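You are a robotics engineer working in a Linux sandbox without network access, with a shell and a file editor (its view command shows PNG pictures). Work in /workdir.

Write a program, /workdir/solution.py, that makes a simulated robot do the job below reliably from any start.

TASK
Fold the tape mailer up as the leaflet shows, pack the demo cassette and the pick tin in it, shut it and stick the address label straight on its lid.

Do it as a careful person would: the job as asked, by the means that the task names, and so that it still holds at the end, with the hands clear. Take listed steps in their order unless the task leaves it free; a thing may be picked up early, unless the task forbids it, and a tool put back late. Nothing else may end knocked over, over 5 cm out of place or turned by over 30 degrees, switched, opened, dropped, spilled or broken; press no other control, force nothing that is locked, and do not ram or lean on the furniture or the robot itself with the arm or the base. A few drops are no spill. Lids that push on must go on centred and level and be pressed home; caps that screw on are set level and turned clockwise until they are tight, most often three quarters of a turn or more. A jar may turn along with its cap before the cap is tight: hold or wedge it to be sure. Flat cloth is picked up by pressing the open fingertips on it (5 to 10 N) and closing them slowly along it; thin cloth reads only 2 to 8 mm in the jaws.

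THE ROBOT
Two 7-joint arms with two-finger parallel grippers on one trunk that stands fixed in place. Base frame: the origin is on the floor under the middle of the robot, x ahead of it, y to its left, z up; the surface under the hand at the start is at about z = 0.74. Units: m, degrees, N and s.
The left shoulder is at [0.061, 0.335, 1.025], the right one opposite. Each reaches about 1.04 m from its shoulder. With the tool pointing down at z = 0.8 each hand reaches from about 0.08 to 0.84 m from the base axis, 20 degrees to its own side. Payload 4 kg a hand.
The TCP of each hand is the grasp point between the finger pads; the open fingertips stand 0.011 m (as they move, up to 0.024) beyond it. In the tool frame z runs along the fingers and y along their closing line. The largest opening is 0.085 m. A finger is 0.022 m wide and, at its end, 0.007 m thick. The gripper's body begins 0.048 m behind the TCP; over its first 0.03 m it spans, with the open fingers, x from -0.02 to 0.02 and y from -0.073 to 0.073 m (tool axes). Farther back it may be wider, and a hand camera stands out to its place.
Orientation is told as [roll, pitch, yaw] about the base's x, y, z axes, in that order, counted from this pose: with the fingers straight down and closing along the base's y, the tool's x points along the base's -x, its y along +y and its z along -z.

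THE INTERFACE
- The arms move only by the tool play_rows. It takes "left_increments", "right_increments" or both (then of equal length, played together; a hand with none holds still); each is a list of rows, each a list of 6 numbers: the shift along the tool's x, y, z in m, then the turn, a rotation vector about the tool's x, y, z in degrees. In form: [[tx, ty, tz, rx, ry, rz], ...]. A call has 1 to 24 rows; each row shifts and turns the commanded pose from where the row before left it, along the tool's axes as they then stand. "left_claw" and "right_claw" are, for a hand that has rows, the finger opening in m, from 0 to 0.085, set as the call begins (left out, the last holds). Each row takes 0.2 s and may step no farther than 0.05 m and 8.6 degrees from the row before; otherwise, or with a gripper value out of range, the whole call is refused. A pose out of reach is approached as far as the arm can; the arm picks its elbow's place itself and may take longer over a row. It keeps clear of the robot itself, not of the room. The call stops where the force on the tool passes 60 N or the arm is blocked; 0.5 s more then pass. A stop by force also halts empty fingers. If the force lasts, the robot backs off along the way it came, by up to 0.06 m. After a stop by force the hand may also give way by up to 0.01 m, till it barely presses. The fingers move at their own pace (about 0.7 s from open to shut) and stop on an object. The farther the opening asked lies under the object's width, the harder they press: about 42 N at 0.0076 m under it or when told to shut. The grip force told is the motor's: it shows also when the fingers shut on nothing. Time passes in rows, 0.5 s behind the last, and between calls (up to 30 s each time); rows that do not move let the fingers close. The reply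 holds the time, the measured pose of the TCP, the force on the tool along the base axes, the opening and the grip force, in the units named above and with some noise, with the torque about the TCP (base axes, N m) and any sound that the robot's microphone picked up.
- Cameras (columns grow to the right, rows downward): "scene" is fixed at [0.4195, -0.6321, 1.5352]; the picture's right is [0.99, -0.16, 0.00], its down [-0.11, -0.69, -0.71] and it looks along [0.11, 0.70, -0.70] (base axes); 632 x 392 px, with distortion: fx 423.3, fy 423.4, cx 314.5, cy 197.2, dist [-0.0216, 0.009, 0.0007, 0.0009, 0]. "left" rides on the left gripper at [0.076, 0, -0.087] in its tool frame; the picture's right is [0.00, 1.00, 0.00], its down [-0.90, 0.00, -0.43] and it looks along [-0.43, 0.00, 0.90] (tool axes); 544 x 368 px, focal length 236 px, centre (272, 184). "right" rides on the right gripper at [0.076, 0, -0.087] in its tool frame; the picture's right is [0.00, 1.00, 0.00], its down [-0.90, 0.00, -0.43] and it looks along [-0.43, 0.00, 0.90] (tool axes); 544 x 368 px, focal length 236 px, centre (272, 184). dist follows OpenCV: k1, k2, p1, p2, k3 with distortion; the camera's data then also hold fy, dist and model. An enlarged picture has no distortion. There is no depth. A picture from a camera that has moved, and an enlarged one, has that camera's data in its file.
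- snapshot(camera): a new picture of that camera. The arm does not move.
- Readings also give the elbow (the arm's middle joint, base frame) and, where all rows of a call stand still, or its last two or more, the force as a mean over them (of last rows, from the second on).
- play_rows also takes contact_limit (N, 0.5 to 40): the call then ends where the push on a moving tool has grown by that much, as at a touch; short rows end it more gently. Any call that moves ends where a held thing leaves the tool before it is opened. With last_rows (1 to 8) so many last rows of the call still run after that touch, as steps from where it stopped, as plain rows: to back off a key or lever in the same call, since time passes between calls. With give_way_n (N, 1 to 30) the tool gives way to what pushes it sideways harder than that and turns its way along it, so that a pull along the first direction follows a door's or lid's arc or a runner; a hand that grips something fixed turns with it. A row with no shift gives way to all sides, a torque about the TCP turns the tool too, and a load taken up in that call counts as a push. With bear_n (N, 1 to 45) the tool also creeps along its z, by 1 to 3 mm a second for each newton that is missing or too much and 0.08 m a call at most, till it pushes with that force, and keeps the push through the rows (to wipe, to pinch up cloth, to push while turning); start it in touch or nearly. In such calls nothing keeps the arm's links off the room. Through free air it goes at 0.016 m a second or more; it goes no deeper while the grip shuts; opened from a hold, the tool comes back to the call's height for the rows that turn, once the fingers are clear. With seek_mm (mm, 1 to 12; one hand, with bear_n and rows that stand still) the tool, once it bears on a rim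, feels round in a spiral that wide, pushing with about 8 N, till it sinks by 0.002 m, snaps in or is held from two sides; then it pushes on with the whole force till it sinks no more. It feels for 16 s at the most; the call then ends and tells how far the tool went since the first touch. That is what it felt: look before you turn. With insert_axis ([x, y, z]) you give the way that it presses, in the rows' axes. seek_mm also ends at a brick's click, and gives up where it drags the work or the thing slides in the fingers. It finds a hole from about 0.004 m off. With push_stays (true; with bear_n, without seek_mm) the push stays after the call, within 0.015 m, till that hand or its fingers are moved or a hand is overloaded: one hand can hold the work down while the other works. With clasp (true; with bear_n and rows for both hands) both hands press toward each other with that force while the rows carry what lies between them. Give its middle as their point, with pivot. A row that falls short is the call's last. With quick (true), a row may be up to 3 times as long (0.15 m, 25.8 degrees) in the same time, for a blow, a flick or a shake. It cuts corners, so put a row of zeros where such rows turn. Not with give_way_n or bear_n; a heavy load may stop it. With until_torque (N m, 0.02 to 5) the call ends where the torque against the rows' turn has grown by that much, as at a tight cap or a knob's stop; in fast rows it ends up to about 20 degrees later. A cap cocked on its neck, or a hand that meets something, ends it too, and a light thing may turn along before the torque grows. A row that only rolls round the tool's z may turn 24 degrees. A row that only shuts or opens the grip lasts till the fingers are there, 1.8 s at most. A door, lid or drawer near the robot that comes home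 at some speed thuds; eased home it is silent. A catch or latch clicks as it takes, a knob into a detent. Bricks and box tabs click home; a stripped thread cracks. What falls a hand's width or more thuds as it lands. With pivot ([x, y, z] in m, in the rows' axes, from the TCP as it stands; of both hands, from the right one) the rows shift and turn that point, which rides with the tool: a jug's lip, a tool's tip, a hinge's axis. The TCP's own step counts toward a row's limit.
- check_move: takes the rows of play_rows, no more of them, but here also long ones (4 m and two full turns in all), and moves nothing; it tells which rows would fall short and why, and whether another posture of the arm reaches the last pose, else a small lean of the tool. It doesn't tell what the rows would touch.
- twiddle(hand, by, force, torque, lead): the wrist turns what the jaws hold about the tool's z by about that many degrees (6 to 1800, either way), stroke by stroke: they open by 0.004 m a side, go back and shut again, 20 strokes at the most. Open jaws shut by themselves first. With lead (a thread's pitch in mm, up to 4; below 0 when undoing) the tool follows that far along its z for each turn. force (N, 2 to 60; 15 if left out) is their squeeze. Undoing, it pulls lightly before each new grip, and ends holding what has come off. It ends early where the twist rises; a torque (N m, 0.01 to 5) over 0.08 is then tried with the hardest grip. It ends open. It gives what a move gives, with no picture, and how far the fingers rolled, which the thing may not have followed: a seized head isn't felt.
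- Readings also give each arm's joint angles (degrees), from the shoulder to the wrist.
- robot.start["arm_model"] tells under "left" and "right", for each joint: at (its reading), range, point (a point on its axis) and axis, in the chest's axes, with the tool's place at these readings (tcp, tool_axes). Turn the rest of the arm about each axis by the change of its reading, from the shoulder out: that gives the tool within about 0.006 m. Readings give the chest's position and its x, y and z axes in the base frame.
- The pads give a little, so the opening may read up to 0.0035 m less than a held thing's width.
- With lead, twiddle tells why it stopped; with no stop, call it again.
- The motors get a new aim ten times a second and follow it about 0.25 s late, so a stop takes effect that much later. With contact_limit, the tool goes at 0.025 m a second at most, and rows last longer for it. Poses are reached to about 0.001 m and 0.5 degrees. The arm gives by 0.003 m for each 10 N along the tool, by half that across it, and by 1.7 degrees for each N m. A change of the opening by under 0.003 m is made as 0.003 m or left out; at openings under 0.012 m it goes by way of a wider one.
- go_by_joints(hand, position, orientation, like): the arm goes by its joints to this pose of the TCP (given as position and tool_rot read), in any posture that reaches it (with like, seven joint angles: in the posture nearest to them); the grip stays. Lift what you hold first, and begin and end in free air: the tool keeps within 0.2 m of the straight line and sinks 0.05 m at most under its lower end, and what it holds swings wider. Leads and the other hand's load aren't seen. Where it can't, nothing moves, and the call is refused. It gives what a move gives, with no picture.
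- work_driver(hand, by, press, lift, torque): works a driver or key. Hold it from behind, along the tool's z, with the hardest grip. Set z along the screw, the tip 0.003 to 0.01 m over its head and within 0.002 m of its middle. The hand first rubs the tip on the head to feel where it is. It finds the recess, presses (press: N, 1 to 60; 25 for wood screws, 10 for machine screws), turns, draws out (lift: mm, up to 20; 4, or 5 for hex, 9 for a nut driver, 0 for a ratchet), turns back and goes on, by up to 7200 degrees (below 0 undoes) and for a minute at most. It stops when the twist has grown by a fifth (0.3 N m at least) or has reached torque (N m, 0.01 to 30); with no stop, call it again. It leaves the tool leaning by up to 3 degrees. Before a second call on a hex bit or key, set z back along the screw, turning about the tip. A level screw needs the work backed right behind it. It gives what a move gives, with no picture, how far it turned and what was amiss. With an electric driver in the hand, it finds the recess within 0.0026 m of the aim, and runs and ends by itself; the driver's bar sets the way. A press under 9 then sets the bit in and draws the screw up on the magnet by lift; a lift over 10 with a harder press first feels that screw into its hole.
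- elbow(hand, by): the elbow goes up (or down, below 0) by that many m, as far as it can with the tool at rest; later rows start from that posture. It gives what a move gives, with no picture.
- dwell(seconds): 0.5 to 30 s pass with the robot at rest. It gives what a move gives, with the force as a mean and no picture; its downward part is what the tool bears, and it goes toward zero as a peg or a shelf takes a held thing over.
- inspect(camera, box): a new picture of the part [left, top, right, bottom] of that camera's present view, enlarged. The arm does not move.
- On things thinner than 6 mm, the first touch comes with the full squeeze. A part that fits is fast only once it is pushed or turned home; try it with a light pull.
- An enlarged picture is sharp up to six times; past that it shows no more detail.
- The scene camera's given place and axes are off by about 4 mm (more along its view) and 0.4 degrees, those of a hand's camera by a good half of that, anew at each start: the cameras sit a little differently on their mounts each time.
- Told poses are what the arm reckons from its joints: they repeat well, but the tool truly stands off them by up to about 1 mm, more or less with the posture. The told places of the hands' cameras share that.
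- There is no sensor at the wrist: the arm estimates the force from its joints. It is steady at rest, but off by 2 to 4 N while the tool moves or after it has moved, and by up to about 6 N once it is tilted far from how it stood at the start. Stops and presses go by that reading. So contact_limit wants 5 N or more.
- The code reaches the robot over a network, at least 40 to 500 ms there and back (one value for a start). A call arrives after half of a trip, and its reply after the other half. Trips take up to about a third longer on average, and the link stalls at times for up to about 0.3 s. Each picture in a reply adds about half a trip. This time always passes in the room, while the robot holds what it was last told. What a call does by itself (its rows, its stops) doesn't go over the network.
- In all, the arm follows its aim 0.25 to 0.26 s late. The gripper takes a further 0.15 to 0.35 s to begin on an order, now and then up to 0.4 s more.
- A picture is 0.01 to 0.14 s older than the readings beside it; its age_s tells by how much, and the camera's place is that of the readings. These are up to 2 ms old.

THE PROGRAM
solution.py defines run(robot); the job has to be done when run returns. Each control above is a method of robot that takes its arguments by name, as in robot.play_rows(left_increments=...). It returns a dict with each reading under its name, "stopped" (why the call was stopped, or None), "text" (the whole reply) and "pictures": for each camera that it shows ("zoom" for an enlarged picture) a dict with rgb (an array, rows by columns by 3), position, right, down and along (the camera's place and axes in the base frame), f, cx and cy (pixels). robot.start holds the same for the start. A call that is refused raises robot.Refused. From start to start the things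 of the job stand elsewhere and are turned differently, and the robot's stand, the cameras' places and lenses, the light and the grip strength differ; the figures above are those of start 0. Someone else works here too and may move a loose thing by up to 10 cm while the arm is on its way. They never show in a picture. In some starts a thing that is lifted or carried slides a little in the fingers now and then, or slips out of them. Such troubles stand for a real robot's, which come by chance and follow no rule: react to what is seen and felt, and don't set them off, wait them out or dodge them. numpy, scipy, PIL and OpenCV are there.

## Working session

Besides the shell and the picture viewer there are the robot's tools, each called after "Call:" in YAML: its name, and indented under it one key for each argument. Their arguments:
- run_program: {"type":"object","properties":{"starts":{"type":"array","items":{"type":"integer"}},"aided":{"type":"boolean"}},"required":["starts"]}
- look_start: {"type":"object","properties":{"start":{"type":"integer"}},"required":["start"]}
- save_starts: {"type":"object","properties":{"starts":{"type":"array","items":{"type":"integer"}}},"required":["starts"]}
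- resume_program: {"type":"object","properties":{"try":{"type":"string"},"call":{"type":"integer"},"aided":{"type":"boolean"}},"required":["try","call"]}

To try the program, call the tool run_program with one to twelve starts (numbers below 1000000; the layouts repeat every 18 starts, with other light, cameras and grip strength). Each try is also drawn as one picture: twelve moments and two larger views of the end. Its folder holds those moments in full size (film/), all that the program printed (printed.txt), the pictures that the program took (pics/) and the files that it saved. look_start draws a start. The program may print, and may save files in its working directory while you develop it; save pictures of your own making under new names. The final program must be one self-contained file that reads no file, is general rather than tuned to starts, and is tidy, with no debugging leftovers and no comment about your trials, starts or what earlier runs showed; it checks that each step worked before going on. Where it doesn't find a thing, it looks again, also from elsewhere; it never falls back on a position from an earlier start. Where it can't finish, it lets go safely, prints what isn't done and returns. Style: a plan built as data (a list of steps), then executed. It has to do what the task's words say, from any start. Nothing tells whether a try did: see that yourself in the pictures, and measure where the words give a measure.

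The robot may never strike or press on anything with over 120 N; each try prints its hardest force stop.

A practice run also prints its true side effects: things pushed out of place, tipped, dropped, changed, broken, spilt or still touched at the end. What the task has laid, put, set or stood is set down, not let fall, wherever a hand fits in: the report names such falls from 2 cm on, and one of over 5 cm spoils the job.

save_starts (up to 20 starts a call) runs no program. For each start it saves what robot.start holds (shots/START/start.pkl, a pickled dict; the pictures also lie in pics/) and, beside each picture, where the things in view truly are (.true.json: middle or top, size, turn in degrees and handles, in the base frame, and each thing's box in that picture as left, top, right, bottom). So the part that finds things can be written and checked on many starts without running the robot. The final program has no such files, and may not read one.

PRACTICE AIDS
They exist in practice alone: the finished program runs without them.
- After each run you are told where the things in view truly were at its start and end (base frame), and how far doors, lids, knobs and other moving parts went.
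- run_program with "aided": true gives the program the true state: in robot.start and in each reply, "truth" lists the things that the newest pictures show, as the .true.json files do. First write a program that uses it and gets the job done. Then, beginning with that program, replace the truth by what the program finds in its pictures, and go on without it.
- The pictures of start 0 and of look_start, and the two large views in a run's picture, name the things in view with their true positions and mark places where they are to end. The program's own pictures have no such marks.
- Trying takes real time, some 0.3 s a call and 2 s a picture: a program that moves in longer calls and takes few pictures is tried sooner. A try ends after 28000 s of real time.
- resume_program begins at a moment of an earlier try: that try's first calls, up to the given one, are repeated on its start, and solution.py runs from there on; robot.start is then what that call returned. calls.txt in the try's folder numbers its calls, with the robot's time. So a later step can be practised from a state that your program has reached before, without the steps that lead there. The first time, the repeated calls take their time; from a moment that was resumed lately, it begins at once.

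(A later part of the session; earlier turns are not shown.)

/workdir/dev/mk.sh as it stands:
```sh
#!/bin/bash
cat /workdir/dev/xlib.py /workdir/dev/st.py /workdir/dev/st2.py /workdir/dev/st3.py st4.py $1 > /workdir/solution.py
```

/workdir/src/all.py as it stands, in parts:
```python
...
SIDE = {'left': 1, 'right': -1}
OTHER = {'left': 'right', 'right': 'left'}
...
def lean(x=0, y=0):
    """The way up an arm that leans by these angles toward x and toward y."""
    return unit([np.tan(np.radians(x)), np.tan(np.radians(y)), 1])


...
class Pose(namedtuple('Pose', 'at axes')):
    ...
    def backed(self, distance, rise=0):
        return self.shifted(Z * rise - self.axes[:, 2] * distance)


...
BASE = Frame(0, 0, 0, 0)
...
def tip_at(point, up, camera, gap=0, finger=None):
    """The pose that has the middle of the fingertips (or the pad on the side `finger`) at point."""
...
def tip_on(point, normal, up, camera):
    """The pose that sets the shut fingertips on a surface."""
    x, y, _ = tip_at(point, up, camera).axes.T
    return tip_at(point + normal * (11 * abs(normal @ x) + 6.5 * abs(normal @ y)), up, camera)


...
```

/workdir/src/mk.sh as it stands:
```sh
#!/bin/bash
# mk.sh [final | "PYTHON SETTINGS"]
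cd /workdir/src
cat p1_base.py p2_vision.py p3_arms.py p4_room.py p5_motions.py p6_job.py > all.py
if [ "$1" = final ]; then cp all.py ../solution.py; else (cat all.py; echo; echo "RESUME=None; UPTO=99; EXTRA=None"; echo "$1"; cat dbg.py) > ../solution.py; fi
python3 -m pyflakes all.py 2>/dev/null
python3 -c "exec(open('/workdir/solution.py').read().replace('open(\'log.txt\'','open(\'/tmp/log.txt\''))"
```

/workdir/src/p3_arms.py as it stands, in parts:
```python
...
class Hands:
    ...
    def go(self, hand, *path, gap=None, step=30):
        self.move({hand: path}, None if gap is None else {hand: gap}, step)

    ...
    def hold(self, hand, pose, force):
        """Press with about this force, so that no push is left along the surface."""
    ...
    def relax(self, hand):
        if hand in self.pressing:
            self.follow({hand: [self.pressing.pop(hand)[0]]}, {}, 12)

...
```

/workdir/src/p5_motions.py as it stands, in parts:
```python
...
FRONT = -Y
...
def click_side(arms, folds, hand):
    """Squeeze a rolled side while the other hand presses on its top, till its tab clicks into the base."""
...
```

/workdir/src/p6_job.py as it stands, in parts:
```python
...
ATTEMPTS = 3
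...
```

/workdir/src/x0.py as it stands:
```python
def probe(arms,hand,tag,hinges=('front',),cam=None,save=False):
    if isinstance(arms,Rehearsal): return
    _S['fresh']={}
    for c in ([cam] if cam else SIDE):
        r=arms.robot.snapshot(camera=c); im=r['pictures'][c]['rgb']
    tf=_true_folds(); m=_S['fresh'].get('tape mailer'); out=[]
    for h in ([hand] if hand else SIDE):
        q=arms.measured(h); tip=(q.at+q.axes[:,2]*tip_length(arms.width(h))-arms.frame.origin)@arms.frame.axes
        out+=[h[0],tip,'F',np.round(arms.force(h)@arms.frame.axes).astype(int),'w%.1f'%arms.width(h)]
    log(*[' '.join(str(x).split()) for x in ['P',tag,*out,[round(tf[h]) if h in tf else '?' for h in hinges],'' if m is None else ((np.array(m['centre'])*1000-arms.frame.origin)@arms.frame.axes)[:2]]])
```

Call:
resume_program:
  try: "078_start38"
  call: 138
  aided: true

```text
start 38: the program ran to its end; ended at 394 s after 133 calls; force stops 0; side effects: post box right side is still touched; post box right inner is still touched; picture: runs/081_start38/film.png
truly, at the start (base frame, m): tape mailer middle [0.472, 0.202, 0.742], turned -119.0 degrees; demo cassette middle [0.554, 0.484, 0.786], turned -57.0 degrees; tape mailer inside top [0.475, 0.2, 0.743], turned -119.0 degrees; pick tin middle [0.496, 0.445, 0.76], turned -57.0 degrees; address label middle [0.497, -0.214, 0.816], turned -98.0 degrees; tape mailer right inner wall middle [0.388, 0.052, 0.742], turned to -0.0 degrees (shut 90.0, open 0.0); tape mailer right wall top middle [0.403, 0.078, 0.742], turned to -0.0 degrees (shut 90.0, open 0.0); order board middle [0.529, 0.467, 0.752], turned -57.0 degrees; tape mailer right outer wall middle [0.418, 0.105, 0.742], turned to -0.0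 degrees (shut 90.0, open 0.0); tape mailer right back ear middle [0.488, 0.077, 0.742], turned to -0.0 degrees (shut 90.0, open 0.0); tape mailer right front ear middle [0.357, 0.15, 0.742], turned to 0.0 degrees (shut 90.0, open 0.0); red synthesizer lead middle [0.696, 0.615, 0.75]; tape mailer right lid wing middle [0.559, 0.048, 0.742], turned to 0.0 degrees (shut 90.0, open 0.0); tape mailer left inner wall middle [0.555, 0.352, 0.741], turned to -0.0 degrees (shut 90.0, open 0.0); yellow synthesizer lead middle [0.697, 0.673, 0.75]; tape mailer back wall middle [0.539, 0.165, 0.742], turned to -0.0 degrees (shut 90.0, open 0.0)
truly, at the end (base frame, m): tape mailer middle [0.493, 0.193, 0.944], turned 91.0 degrees; demo cassette middle [0.556, 0.484, 0.786], turned -55.0 degrees; tape mailer inside top [0.489, 0.192, 0.942], turned 91.0 degrees; pick tin middle [0.499, 0.444, 0.76], turned -55.0 degrees; address label middle [0.497, -0.214, 0.816], turned -98.0 degrees; tape mailer right front ear middle [0.49, 0.284, 0.945], turned to 89.9 degrees (shut 90.0, open 0.0); tape mailer right wall top middle [0.448, 0.28, 0.938], turned to 60.7 degrees (shut 90.0, open 0.0); tape mailer right inner wall middle [0.468, 0.27, 0.925], turned to 118.8 degrees (shut 90.0, open 0.0); tape mailer right outer wall middle [0.471, 0.275, 0.92], turned to 90.4 degrees (shut 90.0, open 0.0); tape mailer right back ear middle [0.45, 0.26, 0.901], turned to 89.9 degrees (shut 90.0, open 0.0); tape mailer front wall middle [0.506, 0.221, 0.995], turned to 81.0 degrees (shut 90.0, open 0.0); tape mailer left inner wall middle [0.497, 0.04, 1.022], turned to -1.4 degrees (shut 90.0, open 0.0); tape mailer right lid wing middle [0.373, 0.28, 0.913], turned to 1.3 degrees (shut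 90.0, open 0.0); tape mailer left wall top middle [0.495, 0.067, 1.009], turned to -1.3 degrees (shut 90.0, open 0.0); tape mailer back wall middle [0.438, 0.181, 0.922], turned to 80.9 degrees (shut 90.0, open 0.0); tape mailer left back ear middle [0.439, 0.09, 0.966], turned to -10.1 degrees (shut 90.0, open 0.0)
truly, parts that move: tape mailer right inner wall turns from 90 (shut) to 0 (open) degrees: -0 at the start, -0 to 133.3 on the way, 118.8 at the end; tape mailer right wall top turns from 90 (shut) to 0 (open) degrees: -0 at the start, -0 to 73.7 on the way, 60.7 at the end; tape mailer right outer wall turns from 90 (shut) to 0 (open) degrees: -0 at the start, -0 to 92.2 on the way, 90.4 at the end; tape mailer right back ear turns from 90 (shut) to 0 (open) degrees: -0 at the start, -0 to 100.8 on the way, 89.9 at the end; tape mailer right front ear turns from 90 (shut) to 0 (open) degrees: 0 at the start, 0 to 102.3 on the way, 89.9 at the end; tape mailer right lid wing turns from 90 (shut) to 0 (open) degrees: 0 at the start, 0 to 1.5 on the way, 1.3 at the end; tape mailer left inner wall turns from 90 (shut) to 0 (open) degrees: -0 at the start, -1.4 to -0 on the way, -1.4 at the end; tape mailer back wall turns from 90 (shut) to 0 (open) degrees: -0 at the start, -0 to 84.4 on the way, 80.9 at the end
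Gave up (the mailer was not made out). Not done: roll the left side over its ears; turn the right ears in; roll the right side over its ears; pack the cassette; pack the pick tin; turn the left wing in; turn the right wing in; bend the tuck flap; shut the lid; stick the label on
```

```bash
/workdir/dev/L | grep -v "give\|PRINT" | tail -52
```

```text
== 081_start38
STEP 6 roll the left side over its ears call 138 t=258/1
  play c138 cost 0.14
   hold r F [-1.8 -0.2 21.2] aim off [ -4.4   3.  -14.1]
  glance#16 c143 q0.71 (413 131 90) err [ 1.1 -1. ] 0.3 RfrontE=0/-12 RbackE=-0/-10
P before l [150. 90.2 200.6] F [-3 0 2] w0.0 [78, 77, 80, 80] [-1.1 1. ]
P squared l [160.1 95.9 100.4] F [-3 0 3] w0.0 [85, 84, 80, 80] [-0.1 1. ]
P L918 l [190.2 -23.6 40.9] F [-2 1 2] w29.9 r [-20.1 -4.5 5.3] F [-3 -1 21] w0.0 [0, 1, 0, 85, 84] [-0.1 1. ]
P L921 l [132.3 -23.6 34.9] F [ 4 -1 2] w31.0 r [-20.4 -4.7 5.3] F [-3 -1 20] w0.0 [7, 17, 58, 85, 84] [-1.1 0. ]
P L1022 l [148.6 -23.2 38.3] F [-1 0 1] w29.9 r [-20.4 -4.7 5.3] F [-3 -1 20] w0.0 [10, 10, 43, 85, 84] [-1.1 0. ]
   width left 2.9
P L1024 l [ 84.8 -23.3 94.5] F [ 1 -2 -7] w2.9 r [-19.4 -5.1 6.8] F [-2 -1 21] w0.0 [81, 2, 18, 82, 81] [-0.1 0. ]
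P L1025 l [145.6 -23.3 118.7] F [-2 0 2] w44.6 r [-19.6 -5.1 5.3] F [-2 -2 17] w0.0 ['?', 5, 28, 82, 81] [-0.1 0. ]
P L1026 l [187.4 -1.4 58.7] F [-1 1 3] w44.6 r [-19.6 -5.1 5.3] F [-2 -2 17] w0.0 [40, 5, 28, 82, 81] [-0.1 0. ]
P L1027 l [92.5 -0.8 78.6] F [-1 1 3] w44.6 r [-19.6 -5.1 5.3] F [-1 -2 17] w0.0 [78, 9, 40, 80, 79] [-0.1 0. ]
P L1029 l [68.4 -0.3 50.2] F [ 2 -1 10] w47.5 r [-19.6 -5.1 5.3] F [-1 -2 17] w0.0 [92, 16, 68, 80, 79] [-0.1 0. ]
P L1030 l [64.1 0.2 29.2] F [ 2 1 10] w45.7 r [-19.7 -5.2 5.3] F [-1 -2 16] w0.0 [90, 14, 111, 80, 79] [-0.1 0. ]
P L1031 l [70.7 1.2 23.4] F [-3 2 3] w28.1 r [-19.6 -5.2 5.3] F [-1 -2 17] w0.0 [90, 16, 133, 80, 79] [-0.1 0. ]
P rolled l [70.7 1.2 23.4] F [-3 2 3] w28.1 r [-19.6 -5.2 5.3] F [-1 -2 17] w0.0 [90, 16, 133, 80, 79, 90, 90] [-0.1 0. ]
P astride l [ 74.1 -18. 38.1] F [-1 -1 5] w19.4 r [-19.7 -6.4 5.4] F [-1 -2 17] w0.0 [90, 25, 130, 80, 79, 90, 90] [-0.1 -1. ]
P over l [ 75. -18.3 38.1] F [ 1 -2 5] w17.6 r [86. 14.7 71.5] F [-1 -1 0] w0.0 [90, 30, 128, 80, 80, 90, 90] [-0.1 -2. ]
P press85.5 l [ 75.6 -18.1 37.5] F [ 2 -2 4] w15.1 r [84.9 15.5 63.4] F [-3 -2 17] w0.0 [90, 54, 112, 80, 80, 90, 90] [-1.1 -2. ]
P 5 l [ 78.7 -17.9 37.4] F [ 4 -1 2] w9.4 r [84.3 15.3 62.1] F [-4 -2 17] w0.0 [90, 60, 119, 80, 80, 90, 90] [-1.1 -2. ]
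P 14 l [ 75.8 -18.1 37.4] F [ 1 -1 0] w14.8 r [84.2 15.2 61.9] F [-4 -2 17] w0.0 [90, 63, 104, 80, 80, 90, 90] [-1.1 -2. ]
P 5 l [ 78.6 -17.8 37.2] F [2 0 1] w9.4 r [84.2 15.2 61.8] F [-4 -2 17] w0.0 [90, 64, 116, 80, 80, 90, 90] [-1.1 -2. ]
P 22 l [ 76.2 -18.3 37.7] F [0 0 2] w22.3 r [84.4 15.2 61.9] F [-3 -2 17] w0.0 [90, 66, 99, 80, 80, 90, 90] [-1.1 -2. ]
P 13 l [ 76.8 -17.5 37. ] F [1 1 4] w13.7 r [84.3 15.2 61.7] F [-3 -2 17] w0.0 [90, 66, 105, 80, 80, 90, 90] [-1.1 -2. ]
P relax l [ 75.3 -18.5 37.1] F [1 1 1] w13.3 r [85.7 14.3 70.3] F [ 0 -1 0] w0.0 [90, 59, 112, 80, 80, 89, 89] [-3.1 -2.9]
P press84.0 l [ 75.8 -18.4 36.9] F [1 0 0] w13.0 r [83.2 15.5 61.8] F [-2 -1 15] w0.0 [89, 70, 102, 80, 80, 89, 89] [-3.1 -2.9]
P 5 l [ 76.9 -18.4 36.8] F [ 0 -1 1] w9.4 r [82.7 15.5 61.7] F [-3 -1 15] w0.0 [90, 69, 111, 80, 80, 90, 90] [-3.1 -2.9]
P 14 l [ 75.5 -18.7 37.3] F [-1 2 2] w14.0 r [83.2 15.5 61.8] F [-2 -1 14] w0.0 [90, 69, 103, 80, 80, 89, 89] [-3.1 -2.9]
P 5 l [ 77.7 -18.5 37.2] F [-1 -2 1] w9.4 r [83.3 15.5 61.7] F [-2 -1 14] w0.0 [90, 69, 111, 80, 80, 90, 90] [-3.1 -2.9]
P 22 l [ 77.5 -18.6 37.8] F [-1 -1 0] w22.3 r [83.1 15.4 61.8] F [-2 -1 15] w0.0 [90, 69, 97, 80, 80, 90, 90] [-3.1 -2.9]
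P 13 l [ 75.9 -18.8 37.5] F [-1 0 2] w13.0 r [83.3 15.4 61.7] F [-2 -1 14] w0.0 [90, 69, 103, 81, 81, 90, 90] [-3.2 -3.9]
P relax l [ 76.1 -18.7 37.8] F [0 1 2] w13.3 r [84.4 13.9 71. ] F [ 2 -3 1] w0.0 [90, 64, 108, 81, 81, 89, 89] [-2.2 -3.9]
P press82.5 l [ 76.3 -18.7 37.5] F [0 0 2] w13.0 r [81.5 14.5 61.9] F [ 0 -2 15] w0.0 [89, 74, 99, 81, 81, 89, 89] [-2.2 -3.9]
P 5 l [ 77.7 -18.6 37.5] F [-1 -1 1] w9.7 r [81.2 14.6 62.1] F [-1 -1 16] w0.0 [90, 70, 110, 81, 81, 90, 90] [-2.2 -3.9]
P 14 l [ 75.6 -18.6 37.2] F [-1 0 -1] w13.7 r [81.3 14.7 62.1] F [-1 -1 16] w0.0 [90, 71, 108, 81, 81, 89, 89] [-2.2 -3.9]
P 5 l [ 77.8 -18.8 37.2] F [ 1 -1 2] w9.4 r [81.3 14.7 62. ] F [-1 -1 16] w0.0 [90, 71, 109, 81, 81, 90, 90] [-2.2 -3.9]
P 22 l [ 77.6 -18.8 37.8] F [1 0 2] w22.3 r [81.3 14.7 61.9] F [-1 -1 16] w0.0 [90, 72, 107, 81, 81, 89, 89] [-2.2 -3.9]
P 13 l [ 76.1 -18.5 37.7] F [1 0 1] w13.0 r [81.2 14.7 61.9] F [-1 -1 16] w0.0 [90, 72, 107, 81, 81, 90, 90] [-2.2 -3.9]
P relax l [ 75.9 -18.5 37.6] F [0 0 2] w13.3 r [82.7 14.2 71. ] F [ 0 -3 -2] w0.0 [89, 65, 106, 81, 81, 89, 89] [-3.2 -3.9]
  look#17 c271 q0.00 (134 28 -169) err [383.9  93.5] 100.0 front=78/81 back=78/81 LfrontE=82/90 LbackE=80/90 Louter=52/90 Ltop=41/61 Linner=68/119 RbackE=-0/-10
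END call 271 real 329
```

```bash
cd /workdir/src
cat > x2.py <<'E'
RESUME=('078_start38',6); UPTO=6; ATTEMPTS=1
def _c(arms, folds, hand):
    s, presser = SIDE[hand], OTHER[hand]
    P=partial(probe,arms,None,hinges=('left outer wall','left wall top','left inner wall','front','back'))
    def astride(x):
        return tip_at((s * x, -3, 17), lean(0, -31), FRONT)
    def on_top(x, z, forward=13):
        return tip_on(np.array([s * x, 13, z]), Z, lean(-48 * s, -forward), FRONT)
    arms.go(hand, astride(72), gap=26)
    arms.go(hand, *[astride(74)] * 3, gap=21); P('astride')
    arms.relax(presser)
    arms.go(presser, on_top(-10, 50, 15), step=40)
    arms.go(presser, on_top(40, 76, 17), on_top(83, 72), on_top(83, 66), step=40); P('over')
    arms.clicked = False
    arms.hold(presser, on_top(83, 58), 30); P('press')
    for x in (78,81,84,86,88,90,92):
        if not arms.clicked: arms.go(hand, astride(x),step=4); P(x)
    for middle, gap in ((80, 5), (79, 14)):
        if not arms.clicked:
            arms.go(hand, *[astride(middle)] * 3, gap=gap); P(gap)
    arms.relax(presser); P('relax')
    arms.go(presser, on_top(83, 68), on_top(60, 70, 17), on_top(0, 80, 24), on_top(-80, 100, 24))
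    arms.go(hand, *[astride(80)] * 3, astride(80).backed(90), gap=30)
click_side.__code__=_c.__code__
E
./mk.sh "$(cat x0.py x2.py)"
```

```text
(no output)
```

Call:
resume_program:
  try: "078_start38"
  call: 138
  aided: true

```text
start 38: the program ran to its end; ended at 356 s after 80 calls; force stops 0; side effects: post box right side is still touched; post box right inner is still touched; picture: runs/082_start38/film.png
truly, at the start (base frame, m): tape mailer middle [0.472, 0.202, 0.742], turned -119.0 degrees; demo cassette middle [0.554, 0.484, 0.786], turned -57.0 degrees; tape mailer inside top [0.475, 0.2, 0.743], turned -119.0 degrees; pick tin middle [0.496, 0.445, 0.76], turned -57.0 degrees; address label middle [0.497, -0.214, 0.816], turned -98.0 degrees; tape mailer right inner wall middle [0.388, 0.052, 0.742], turned to -0.0 degrees (shut 90.0, open 0.0); tape mailer right wall top middle [0.403, 0.078, 0.742], turned to -0.0 degrees (shut 90.0, open 0.0); order board middle [0.529, 0.467, 0.752], turned -57.0 degrees; tape mailer right outer wall middle [0.418, 0.105, 0.742], turned to -0.0 degrees (shut 90.0, open 0.0); tape mailer right back ear middle [0.488, 0.077, 0.742], turned to -0.0 degrees (shut 90.0, open 0.0); tape mailer right front ear middle [0.357, 0.15, 0.742], turned to 0.0 degrees (shut 90.0, open 0.0); red synthesizer lead middle [0.696, 0.615, 0.75]; tape mailer right lid wing middle [0.559, 0.048, 0.742], turned to 0.0 degrees (shut 90.0, open 0.0); tape mailer left inner wall middle [0.555, 0.352, 0.741], turned to -0.0 degrees (shut 90.0, open 0.0); yellow synthesizer lead middle [0.697, 0.673, 0.75]; tape mailer back wall middle [0.539, 0.165, 0.742], turned to -0.0 degrees (shut 90.0, open 0.0)
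truly, at the end (base frame, m): tape mailer middle [0.499, 0.2, 0.955], turned 90.0 degrees; demo cassette middle [0.556, 0.484, 0.786], turned -55.0 degrees; tape mailer inside top [0.496, 0.199, 0.953], turned 90.0 degrees; pick tin middle [0.499, 0.444, 0.76], turned -55.0 degrees; address label middle [0.497, -0.214, 0.816], turned -98.0 degrees; tape mailer right front ear middle [0.493, 0.291, 0.957], turned to 89.9 degrees (shut 90.0, open 0.0); tape mailer right wall top middle [0.452, 0.285, 0.947], turned to 60.7 degrees (shut 90.0, open 0.0); tape mailer right inner wall middle [0.473, 0.276, 0.936], turned to 118.8 degrees (shut 90.0, open 0.0); tape mailer right outer wall middle [0.476, 0.281, 0.931], turned to 90.4 degrees (shut 90.0, open 0.0); tape mailer right back ear middle [0.457, 0.266, 0.909], turned to 89.9 degrees (shut 90.0, open 0.0); tape mailer front wall middle [0.507, 0.227, 1.008], turned to 80.3 degrees (shut 90.0, open 0.0); tape mailer right lid wing middle [0.378, 0.282, 0.916], turned to 1.3 degrees (shut 90.0, open 0.0); tape mailer left inner wall middle [0.5, 0.047, 1.035], turned to 0.1 degrees (shut 90.0, open 0.0); tape mailer back wall middle [0.446, 0.186, 0.93], turned to 80.3 degrees (shut 90.0, open 0.0); tape mailer left wall top middle [0.5, 0.074, 1.021], turned to 0.2 degrees (shut 90.0, open 0.0); tape mailer left back ear middle [0.447, 0.095, 0.973], turned to -10.1 degrees (shut 90.0, open 0.0)
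truly, parts that move: tape mailer right inner wall turns from 90 (shut) to 0 (open) degrees: -0 at the start, -0 to 133.6 on the way, 118.8 at the end; tape mailer right wall top turns from 90 (shut) to 0 (open) degrees: -0 at the start, -0 to 77.8 on the way, 60.7 at the end; tape mailer right outer wall turns from 90 (shut) to 0 (open) degrees: -0 at the start, -0 to 91.9 on the way, 90.4 at the end; tape mailer right back ear turns from 90 (shut) to 0 (open) degrees: -0 at the start, -0 to 99.3 on the way, 89.9 at the end; tape mailer right front ear turns from 90 (shut) to 0 (open) degrees: 0 at the start, 0 to 100.6 on the way, 89.9 at the end; tape mailer right lid wing turns from 90 (shut) to 0 (open) degrees: 0 at the start, 0 to 1.4 on the way, 1.3 at the end; tape mailer left inner wall turns from 90 (shut) to 0 (open) degrees: -0 at the start, -0 to 0.1 on the way, 0.1 at the end; tape mailer back wall turns from 90 (shut) to 0 (open) degrees: -0 at the start, -0 to 84.4 on the way, 80.3 at the end
Gave up (the mailer was not made out). Not done: roll the left side over its ears; turn the right ears in; roll the right side over its ears; pack the cassette; pack the pick tin; turn the left wing in; turn the right wing in; bend the tuck flap; shut the lid; stick the label on
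```

```bash
/workdir/dev/L | grep -v "give\|PRINT" | tail -22
```

```text
  play c138 cost 0.14
   hold r F [-0.8  0.8 19.7] aim off [ -4.9   3.5 -13.4]
  glance#16 c143 q0.72 (413 131 90) err [ 0.2 -1.1] 0.3 RfrontE=0/-12 RbackE=-0/-10
   width left 2.9
   TEXT 162 stopped in row 3 (left hand): the held thing left the tool; the commanded pose is now the measured one
P astride l [72.5 -3.1 18.2] F [-2 -1 3] w22.7 r [-21. -5.1 5.2] F [-2 0 19] w0.0 [90, 36, 126, 80, 80] [-0.2 0.1]
P over l [73.8 -3.8 17.4] F [0 0 1] w21.6 r [83.5 13.3 70.5] F [ 0 -1 -1] w0.0 [90, 38, 125, 80, 80] [-0.2 -0.9]
   TEXT 173 stopped in row 4 (left hand): the held thing left the tool; the commanded pose is now the measured one
   hold r F [-0.9  0.2 31. ] aim off [ -5.9   4.8 -23.4]
P press l [73.8 -3.7 17.6] F [1 0 1] w20.9 r [81.9 14.4 61.1] F [-1 -1 30] w0.0 [90, 74, 92, 81, 80] [-0.2 -0.9]
P 78 l [76.7 -3.1 17.7] F [-3 0 3] w20.9 r [81.9 14.2 60.5] F [-1 -1 30] w0.0 [90, 76, 93, 81, 80] [-0.2 -0.9]
P 81 l [77.8 -3.1 17.6] F [-6 0 1] w21.6 r [83. 14.3 60.3] F [ 1 -1 29] w0.0 [89, 78, 92, 81, 81] [-0.2 -0.9]
P 84 l [78.5 -3.3 17.3] F [-9 0 1] w22.3 r [83.2 14.4 60.3] F [ 2 -1 28] w0.0 [89, 78, 92, 81, 81] [-0.2 -0.9]
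P 86 l [80. -3.5 17.3] F [-11 -1 0] w22.7 r [83.9 14.2 60.5] F [ 3 -2 28] w0.0 [89, 78, 92, 81, 81] [ 0.7 -1.9]
P 88 l [81.1 -3.4 17.5] F [-12 -1 1] w23.0 r [84.4 14.2 60.4] F [ 5 -2 27] w0.0 [89, 78, 92, 81, 81] [ 1.7 -2.9]
P 90 l [81.9 -3.5 17.1] F [-12 0 0] w23.0 r [85.3 14.2 60.5] F [ 5 -2 27] w0.0 [89, 77, 93, 81, 81] [ 1.7 -3.9]
P 92 l [85.1 -3.5 17.4] F [-12 -1 0] w23.0 r [86.5 14.6 60.8] F [ 7 -3 26] w0.0 [90, 75, 96, 81, 81] [ 4.7 -6. ]
P 5 l [82.4 -2.4 17.4] F [ 3 -1 1] w13.7 r [85.6 14.7 61.2] F [ 4 -2 27] w0.0 [91, 69, 109, 81, 81] [ 3.7 -4.9]
P 14 l [81.3 -3.1 17.8] F [3 1 3] w14.4 r [85.4 14.6 61.1] F [ 4 -2 27] w0.0 [91, 69, 109, 81, 81] [ 3.7 -4.9]
P relax l [79.3 -3.4 17.3] F [ 0 -1 2] w14.0 r [81.9 13.3 69.6] F [-1 -2 0] w0.0 [90, 67, 108, 81, 81] [-0.3 -4.9]
  look#17 c218 q0.00 (133 36 -169) err [391.5  88.4] 101.4 front=78/80 back=78/80 LfrontE=82/90 LbackE=80/90 Louter=52/90 Ltop=41/61 Linner=30/119 RbackE=-0/-10
END call 218 real 201
```

```bash
cd /workdir/runs; for r in 056 057 059; do echo == $r; grep -n -i "click" -B7 -A2 $r*/printed.txt $r*/log.txt 2>/dev/null | cut -d/ -f2- | sed 's/  */ /g' | cut -c1-210 | head -24; done
```

```text
== 056
log.txt-14- right err [ 0.2 -0.6 11.2] F [-7. 1.7 24.6] gap 0.0 t=228 
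log.txt-15-p11 back=82 front=82 +backear=89 +frontear=89 +inner=102 +outer=90 +walltop=78 tuckflap=23 [0.42, 0.03, 0.743] 90.0
log.txt-16- 14 left err [ 3.1 -0.4 -1. ] F [ 3.7 -1.4 -0.1] gap 14.4 t=230 
log.txt-17-o21 back=82 front=82 +backear=89 +frontear=89 +inner=100 +outer=90 +walltop=79 tuckflap=23 [0.42, 0.03, 0.743] 90.0
log.txt-18- squeezed left err [ 3. -0.3 -0.7] F [ 5.3 -2.7 -1.2] gap 9.7 t=232 
log.txt-19- right err [ 0.3 -0.3 11.3] F [-7.1 2. 25.4] gap 0.0 t=232 
log.txt-20-p21 back=82 front=82 +backear=89 +frontear=89 +inner=101 +outer=90 +walltop=79 tuckflap=23 [0.42, 0.03, 0.742] 90.0
log.txt:21:TEXT heard: click
log.txt-22- opened left err [ 0.6 0.4 -0.5] F [-0.5 -0.9 -0.6] gap 24.8 t=234 
log.txt-23-q1 back=88 front=88 +backear=89 +frontear=89 +inner=98 +outer=90 +walltop=81 tuckflap=23 [0.42, 0.03, 0.746] 90.0
== 057
log.txt-8-p01 back=81 front=82 +backear=90 +frontear=90 +inner=103 +outer=90 +walltop=76 tuckflap=23 [0.419, 0.028, 0.742] 90.0
log.txt-9- squeezed left err [ 1.1 -0. -1.1] F [-0.7 -0.4 -0.6] gap 9.7 t=226 
log.txt-10-q01 back=82 front=82 +backear=90 +frontear=90 +inner=104 +outer=90 +walltop=76 tuckflap=23 [0.419, 0.028, 0.742] 90.0
log.txt-11- 22 left err [ 1.5 0.2 -0.9] F [-0.7 -0.5 0.3] gap 21.6 t=228 
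log.txt-12-qq01 back=82 front=82 +backear=90 +frontear=90 +inner=102 +outer=90 +walltop=77 tuckflap=23 [0.419, 0.028, 0.742] 90.0
log.txt-13- press right err [ 3. -2.2 10.2] F [ 0.9 -2.4 20.8] gap 0.0 t=234 
log.txt-14-n11 back=82 front=82 +backear=90 +frontear=90 +inner=100 +outer=90 +walltop=80 tuckflap=23 [0.419, 0.028, 0.741] 90.0
log.txt:15:TEXT heard: click
log.txt-16- squeezed left err [ 0.8 0.9 -0.5] F [-0.6 1.7 0.1] gap 9.7 t=236 
log.txt-17-o11 back=87 front=88 +backear=90 +frontear=90 +inner=100 +outer=90 +walltop=80 tuckflap=23 [0.419, 0.028, 0.742] 90.0
== 059
log.txt-1- 19 right err [ 0.3 0.8 -0.1] F [ 2.5 0.9 -0.3] gap 20.0 t=299 
log.txt-2-TEXT stopped in row 7 (right hand): the held thing left the tool; the commanded pose is now the measured one
log.txt-3- press left err [-1.3 -2.3 10.4] F [ 1.3 -2. 27.1] gap 0.0 t=308 
log.txt-4-n0-1 back=88 front=89 -backear=89 -frontear=89 -inner=93 -outer=89 -walltop=77 lid=-3 +backear=90 +frontear=90 +inner=103 +outer=90 +walltop=76 tuckflap=18 [0.424, 0.116, 0.741] 90.0
log.txt-5- squeezed right err [-0.3 0.8 0. ] F [ 3. -0.8 -0.5] gap 11.2 t=310 
log.txt-6-o0-1 back=88 front=89 -backear=89 -frontear=89 -inner=106 -outer=90 -walltop=70 lid=-3 +inner=103 +walltop=76 tuckflap=18 [0.424, 0.116, 0.741] 90.0
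log.txt:7:TEXT heard: click
log.txt-8- 14 right err [-1.3 0.5 0. ] F [-0.2 -1.7 -0.2] gap 14.0 t=312 
log.txt-9-p0-1 back=88 front=89 -backear=89 -frontear=89 -inner=98 -outer=90 -walltop=81 lid=-3 +inner=103 +walltop=76 tuckflap=18 [0.424, 0.116, 0.742] 90.0
```

```bash
cd /workdir/src
cat > x2.py <<'E'
RESUME=('078_start38',6); UPTO=6; ATTEMPTS=1
def _c(arms, folds, hand):
    s, presser = SIDE[hand], OTHER[hand]
    P=partial(probe,arms,None,hinges=('left outer wall','left wall top','left inner wall','front','back'))
    def astride(x):
        return tip_at((s * x, -19, 37), lean(0, -31), FRONT)
    def on_top(x, z, forward=13):
        return tip_on(np.array([s * x, 13, z]), Z, lean(-48 * s, -forward), FRONT)
    arms.go(hand, tip_at((72 * s, -4, 28), lean(0, -12), FRONT), astride(71), gap=28)
    arms.go(hand, *[astride(76)] * 3, gap=15)
    arms.relax(presser)
    arms.go(presser, on_top(-10, 50, 15), step=40)
    arms.go(presser, on_top(40, 76, 17), on_top(84, 72), on_top(84, 66), step=40); P('over')
    arms.clicked = False
    arms.hold(presser, on_top(84, 58), 30); P('press')
    for middle, gap in ((79.5, 5), (78, 14), (79.5, 5), (78, 14), (79.5, 5), (78,22)):
        if not arms.clicked:
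            arms.go(hand, *[astride(middle)] * 3, gap=gap); P(gap)
    arms.relax(presser); P('relax')
    arms.go(presser, on_top(83, 68), on_top(60, 70, 17), on_top(0, 80, 24), on_top(-80, 100, 24))
    if arms.clicked: arms.go(hand, *[astride(80)] * 3, astride(80).backed(90), gap=30)
    else: arms.go(hand, *[astride(90)] * 3, astride(90).backed(90), gap=70)
click_side.__code__=_c.__code__
E
./mk.sh "$(cat x0.py x2.py)"
```

```text
(no output)
```

Call:
resume_program:
  try: "078_start38"
  call: 138
  aided: true

```text
start 38: the program ran to its end; ended at 345 s after 64 calls; force stops 0; side effects: none; picture: runs/083_start38/film.png
truly, at the start (base frame, m): tape mailer middle [0.472, 0.202, 0.742], turned -119.0 degrees; demo cassette middle [0.554, 0.484, 0.786], turned -57.0 degrees; tape mailer inside top [0.475, 0.2, 0.743], turned -119.0 degrees; pick tin middle [0.496, 0.445, 0.76], turned -57.0 degrees; address label middle [0.497, -0.214, 0.816], turned -98.0 degrees; tape mailer right inner wall middle [0.388, 0.052, 0.742], turned to -0.0 degrees (shut 90.0, open 0.0); tape mailer right wall top middle [0.403, 0.078, 0.742], turned to -0.0 degrees (shut 90.0, open 0.0); order board middle [0.529, 0.467, 0.752], turned -57.0 degrees; tape mailer right outer wall middle [0.418, 0.105, 0.742], turned to -0.0 degrees (shut 90.0, open 0.0); tape mailer right back ear middle [0.488, 0.077, 0.742], turned to -0.0 degrees (shut 90.0, open 0.0); tape mailer right front ear middle [0.357, 0.15, 0.742], turned to 0.0 degrees (shut 90.0, open 0.0); red synthesizer lead middle [0.696, 0.615, 0.75]; tape mailer right lid wing middle [0.559, 0.048, 0.742], turned to 0.0 degrees (shut 90.0, open 0.0); tape mailer left inner wall middle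 [0.555, 0.352, 0.741], turned to -0.0 degrees (shut 90.0, open 0.0); yellow synthesizer lead middle [0.697, 0.673, 0.75]; tape mailer back wall middle [0.539, 0.165, 0.742], turned to -0.0 degrees (shut 90.0, open 0.0)
truly, at the end (base frame, m): tape mailer middle [0.415, 0.134, 0.741], turned 91.0 degrees; demo cassette middle [0.556, 0.484, 0.786], turned -55.0 degrees; tape mailer inside top [0.411, 0.134, 0.743], turned 91.0 degrees; pick tin middle [0.499, 0.444, 0.76], turned -55.0 degrees; address label middle [0.497, -0.214, 0.816], turned -98.0 degrees; tape mailer right lid wing middle [0.36, 0.224, 0.844], turned to 1.4 degrees (shut 90.0, open 0.0); tape mailer left lid wing middle [0.364, 0.041, 0.844], turned to 0.4 degrees (shut 90.0, open 0.0); tape mailer tuck flap middle [0.368, 0.133, 0.913], turned to 23.8 degrees (shut 90.0, open 0.0); tape mailer lid middle [0.362, 0.133, 0.844], turned to -0.9 degrees (shut 90.0, open 0.0); tape mailer right wall top middle [0.413, 0.214, 0.797], turned to 81.9 degrees (shut 90.0, open 0.0); tape mailer left back ear middle [0.364, 0.032, 0.767], turned to -10.1 degrees (shut 90.0, open 0.0); tape mailer right back ear middle [0.385, 0.213, 0.768], turned to 89.4 degrees (shut 90.0, open 0.0); tape mailer right outer wall middle [0.413, 0.217, 0.769], turned to 89.5 degrees (shut 90.0, open 0.0); tape mailer right inner wall middle [0.413, 0.21, 0.771], turned to 97.2 degrees (shut 90.0, open 0.0); tape mailer left inner wall middle [0.419, -0.038, 0.742], turned to 0.0 degrees (shut 90.0, open 0.0); tape mailer right front ear middle [0.442, 0.215, 0.768], turned to 89.4 degrees (shut 90.0, open 0.0)
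truly, parts that move: tape mailer right inner wall turns from 90 (shut) to 0 (open) degrees: -0 at the start, -0 to 133.6 on the way, 97.2 at the end; tape mailer right wall top turns from 90 (shut) to 0 (open) degrees: -0 at the start, -0 to 82.2 on the way, 81.9 at the end; tape mailer right outer wall turns from 90 (shut) to 0 (open) degrees: -0 at the start, -0 to 91.5 on the way, 89.5 at the end; tape mailer right back ear turns from 90 (shut) to 0 (open) degrees: -0 at the start, -0 to 96.3 on the way, 89.4 at the end; tape mailer right front ear turns from 90 (shut) to 0 (open) degrees: 0 at the start, 0 to 97.2 on the way, 89.4 at the end; tape mailer right lid wing turns from 90 (shut) to 0 (open) degrees: 0 at the start, 0 to 1.5 on the way, 1.4 at the end; tape mailer left inner wall turns from 90 (shut) to 0 (open) degrees: -0 at the start, -0 to -0 on the way, 0 at the end; tape mailer back wall turns from 90 (shut) to 0 (open) degrees: -0 at the start, -0 to 87.8 on the way, 87.8 at the end
Gave up (it did not work in 1 attempts). Not done: roll the left side over its ears; turn the right ears in; roll the right side over its ears; pack the cassette; pack the pick tin; turn the left wing in; turn the right wing in; bend the tuck flap; shut the lid; stick the label on
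```

```bash
/workdir/dev/L | grep -v "give\|PRINT" | tail -16
```

```text
   hold r F [ 0.6  0.1 20. ] aim off [ -4.7   4.8 -14. ]
  glance#16 c143 q0.74 (413 131 90) err [ 1.1 -0.6] 0.2 RfrontE=0/-12 RbackE=-0/-10
   width left 2.9
P over l [ 75.6 -18.3 37.6] F [1 0 3] w17.6 r [84.5 14.5 72.2] F [ 0 -2 -1] w0.0 [90, 31, 128, 80, 80] [-0.1 -0.4]
   TEXT 169 stopped in row 4 (left hand): the held thing left the tool; the commanded pose is now the measured one
   hold r F [ 1.5 -1.  28.3] aim off [ -7.6   6.1 -23.9]
P press l [ 78.1 -17.9 37.2] F [-2 -1 1] w15.1 r [83. 16.3 60.8] F [ 1 -3 27] w0.0 [90, 73, 100, 80, 80] [-2.1 -0.4]
P 5 l [ 77.7 -18.6 37.3] F [-3 2 1] w11.2 r [83. 16.3 61. ] F [ 1 -4 28] w0.0 [90, 70, 110, 80, 80] [-2.1 -0.4]
P 14 l [ 78.8 -19.3 37.6] F [0 0 2] w13.7 r [82.5 16.3 60.7] F [ 1 -3 27] w0.0 [90, 75, 104, 81, 80] [-2.1 -0.4]
P 5 l [ 78.8 -19.2 37.5] F [-3 -2 2] w9.7 r [82.8 16.4 60.5] F [ 2 -3 27] w0.0 [90, 76, 104, 81, 81] [-2.1 -0.4]
P 14 l [ 78.6 -19. 37.9] F [-1 -2 2] w13.7 r [82.5 16.4 60.5] F [ 1 -3 27] w0.0 [90, 78, 101, 81, 81] [-2.1 -0.4]
P 5 l [ 78.5 -19. 36.6] F [-3 0 2] w9.7 r [82.7 16.4 60.3] F [ 2 -3 26] w0.0 [90, 79, 101, 81, 81] [-2.1 -0.4]
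P 22 l [ 78.9 -19. 37.3] F [0 1 1] w21.6 r [82.5 16.4 60.3] F [ 0 -2 27] w0.0 [90, 82, 98, 87, 86] [-2.1 -0.4]
P relax l [ 79.1 -19.3 37. ] F [0 1 0] w21.6 r [82.8 12.8 69.7] F [-1 -2 0] w0.0 [90, 82, 97, 88, 88] [-3.1 -0.4]
  look#17 c202 q0.80 (415 134 91) err [-0.3 -0.1] 0.4 front=87/? back=88/? LfrontE=82/89 LbackE=82/89 Louter=91/90 Ltop=41/82 Linner=67/97 RfrontE=0/-12 RbackE=-0/-10
END call 202 real 178
```

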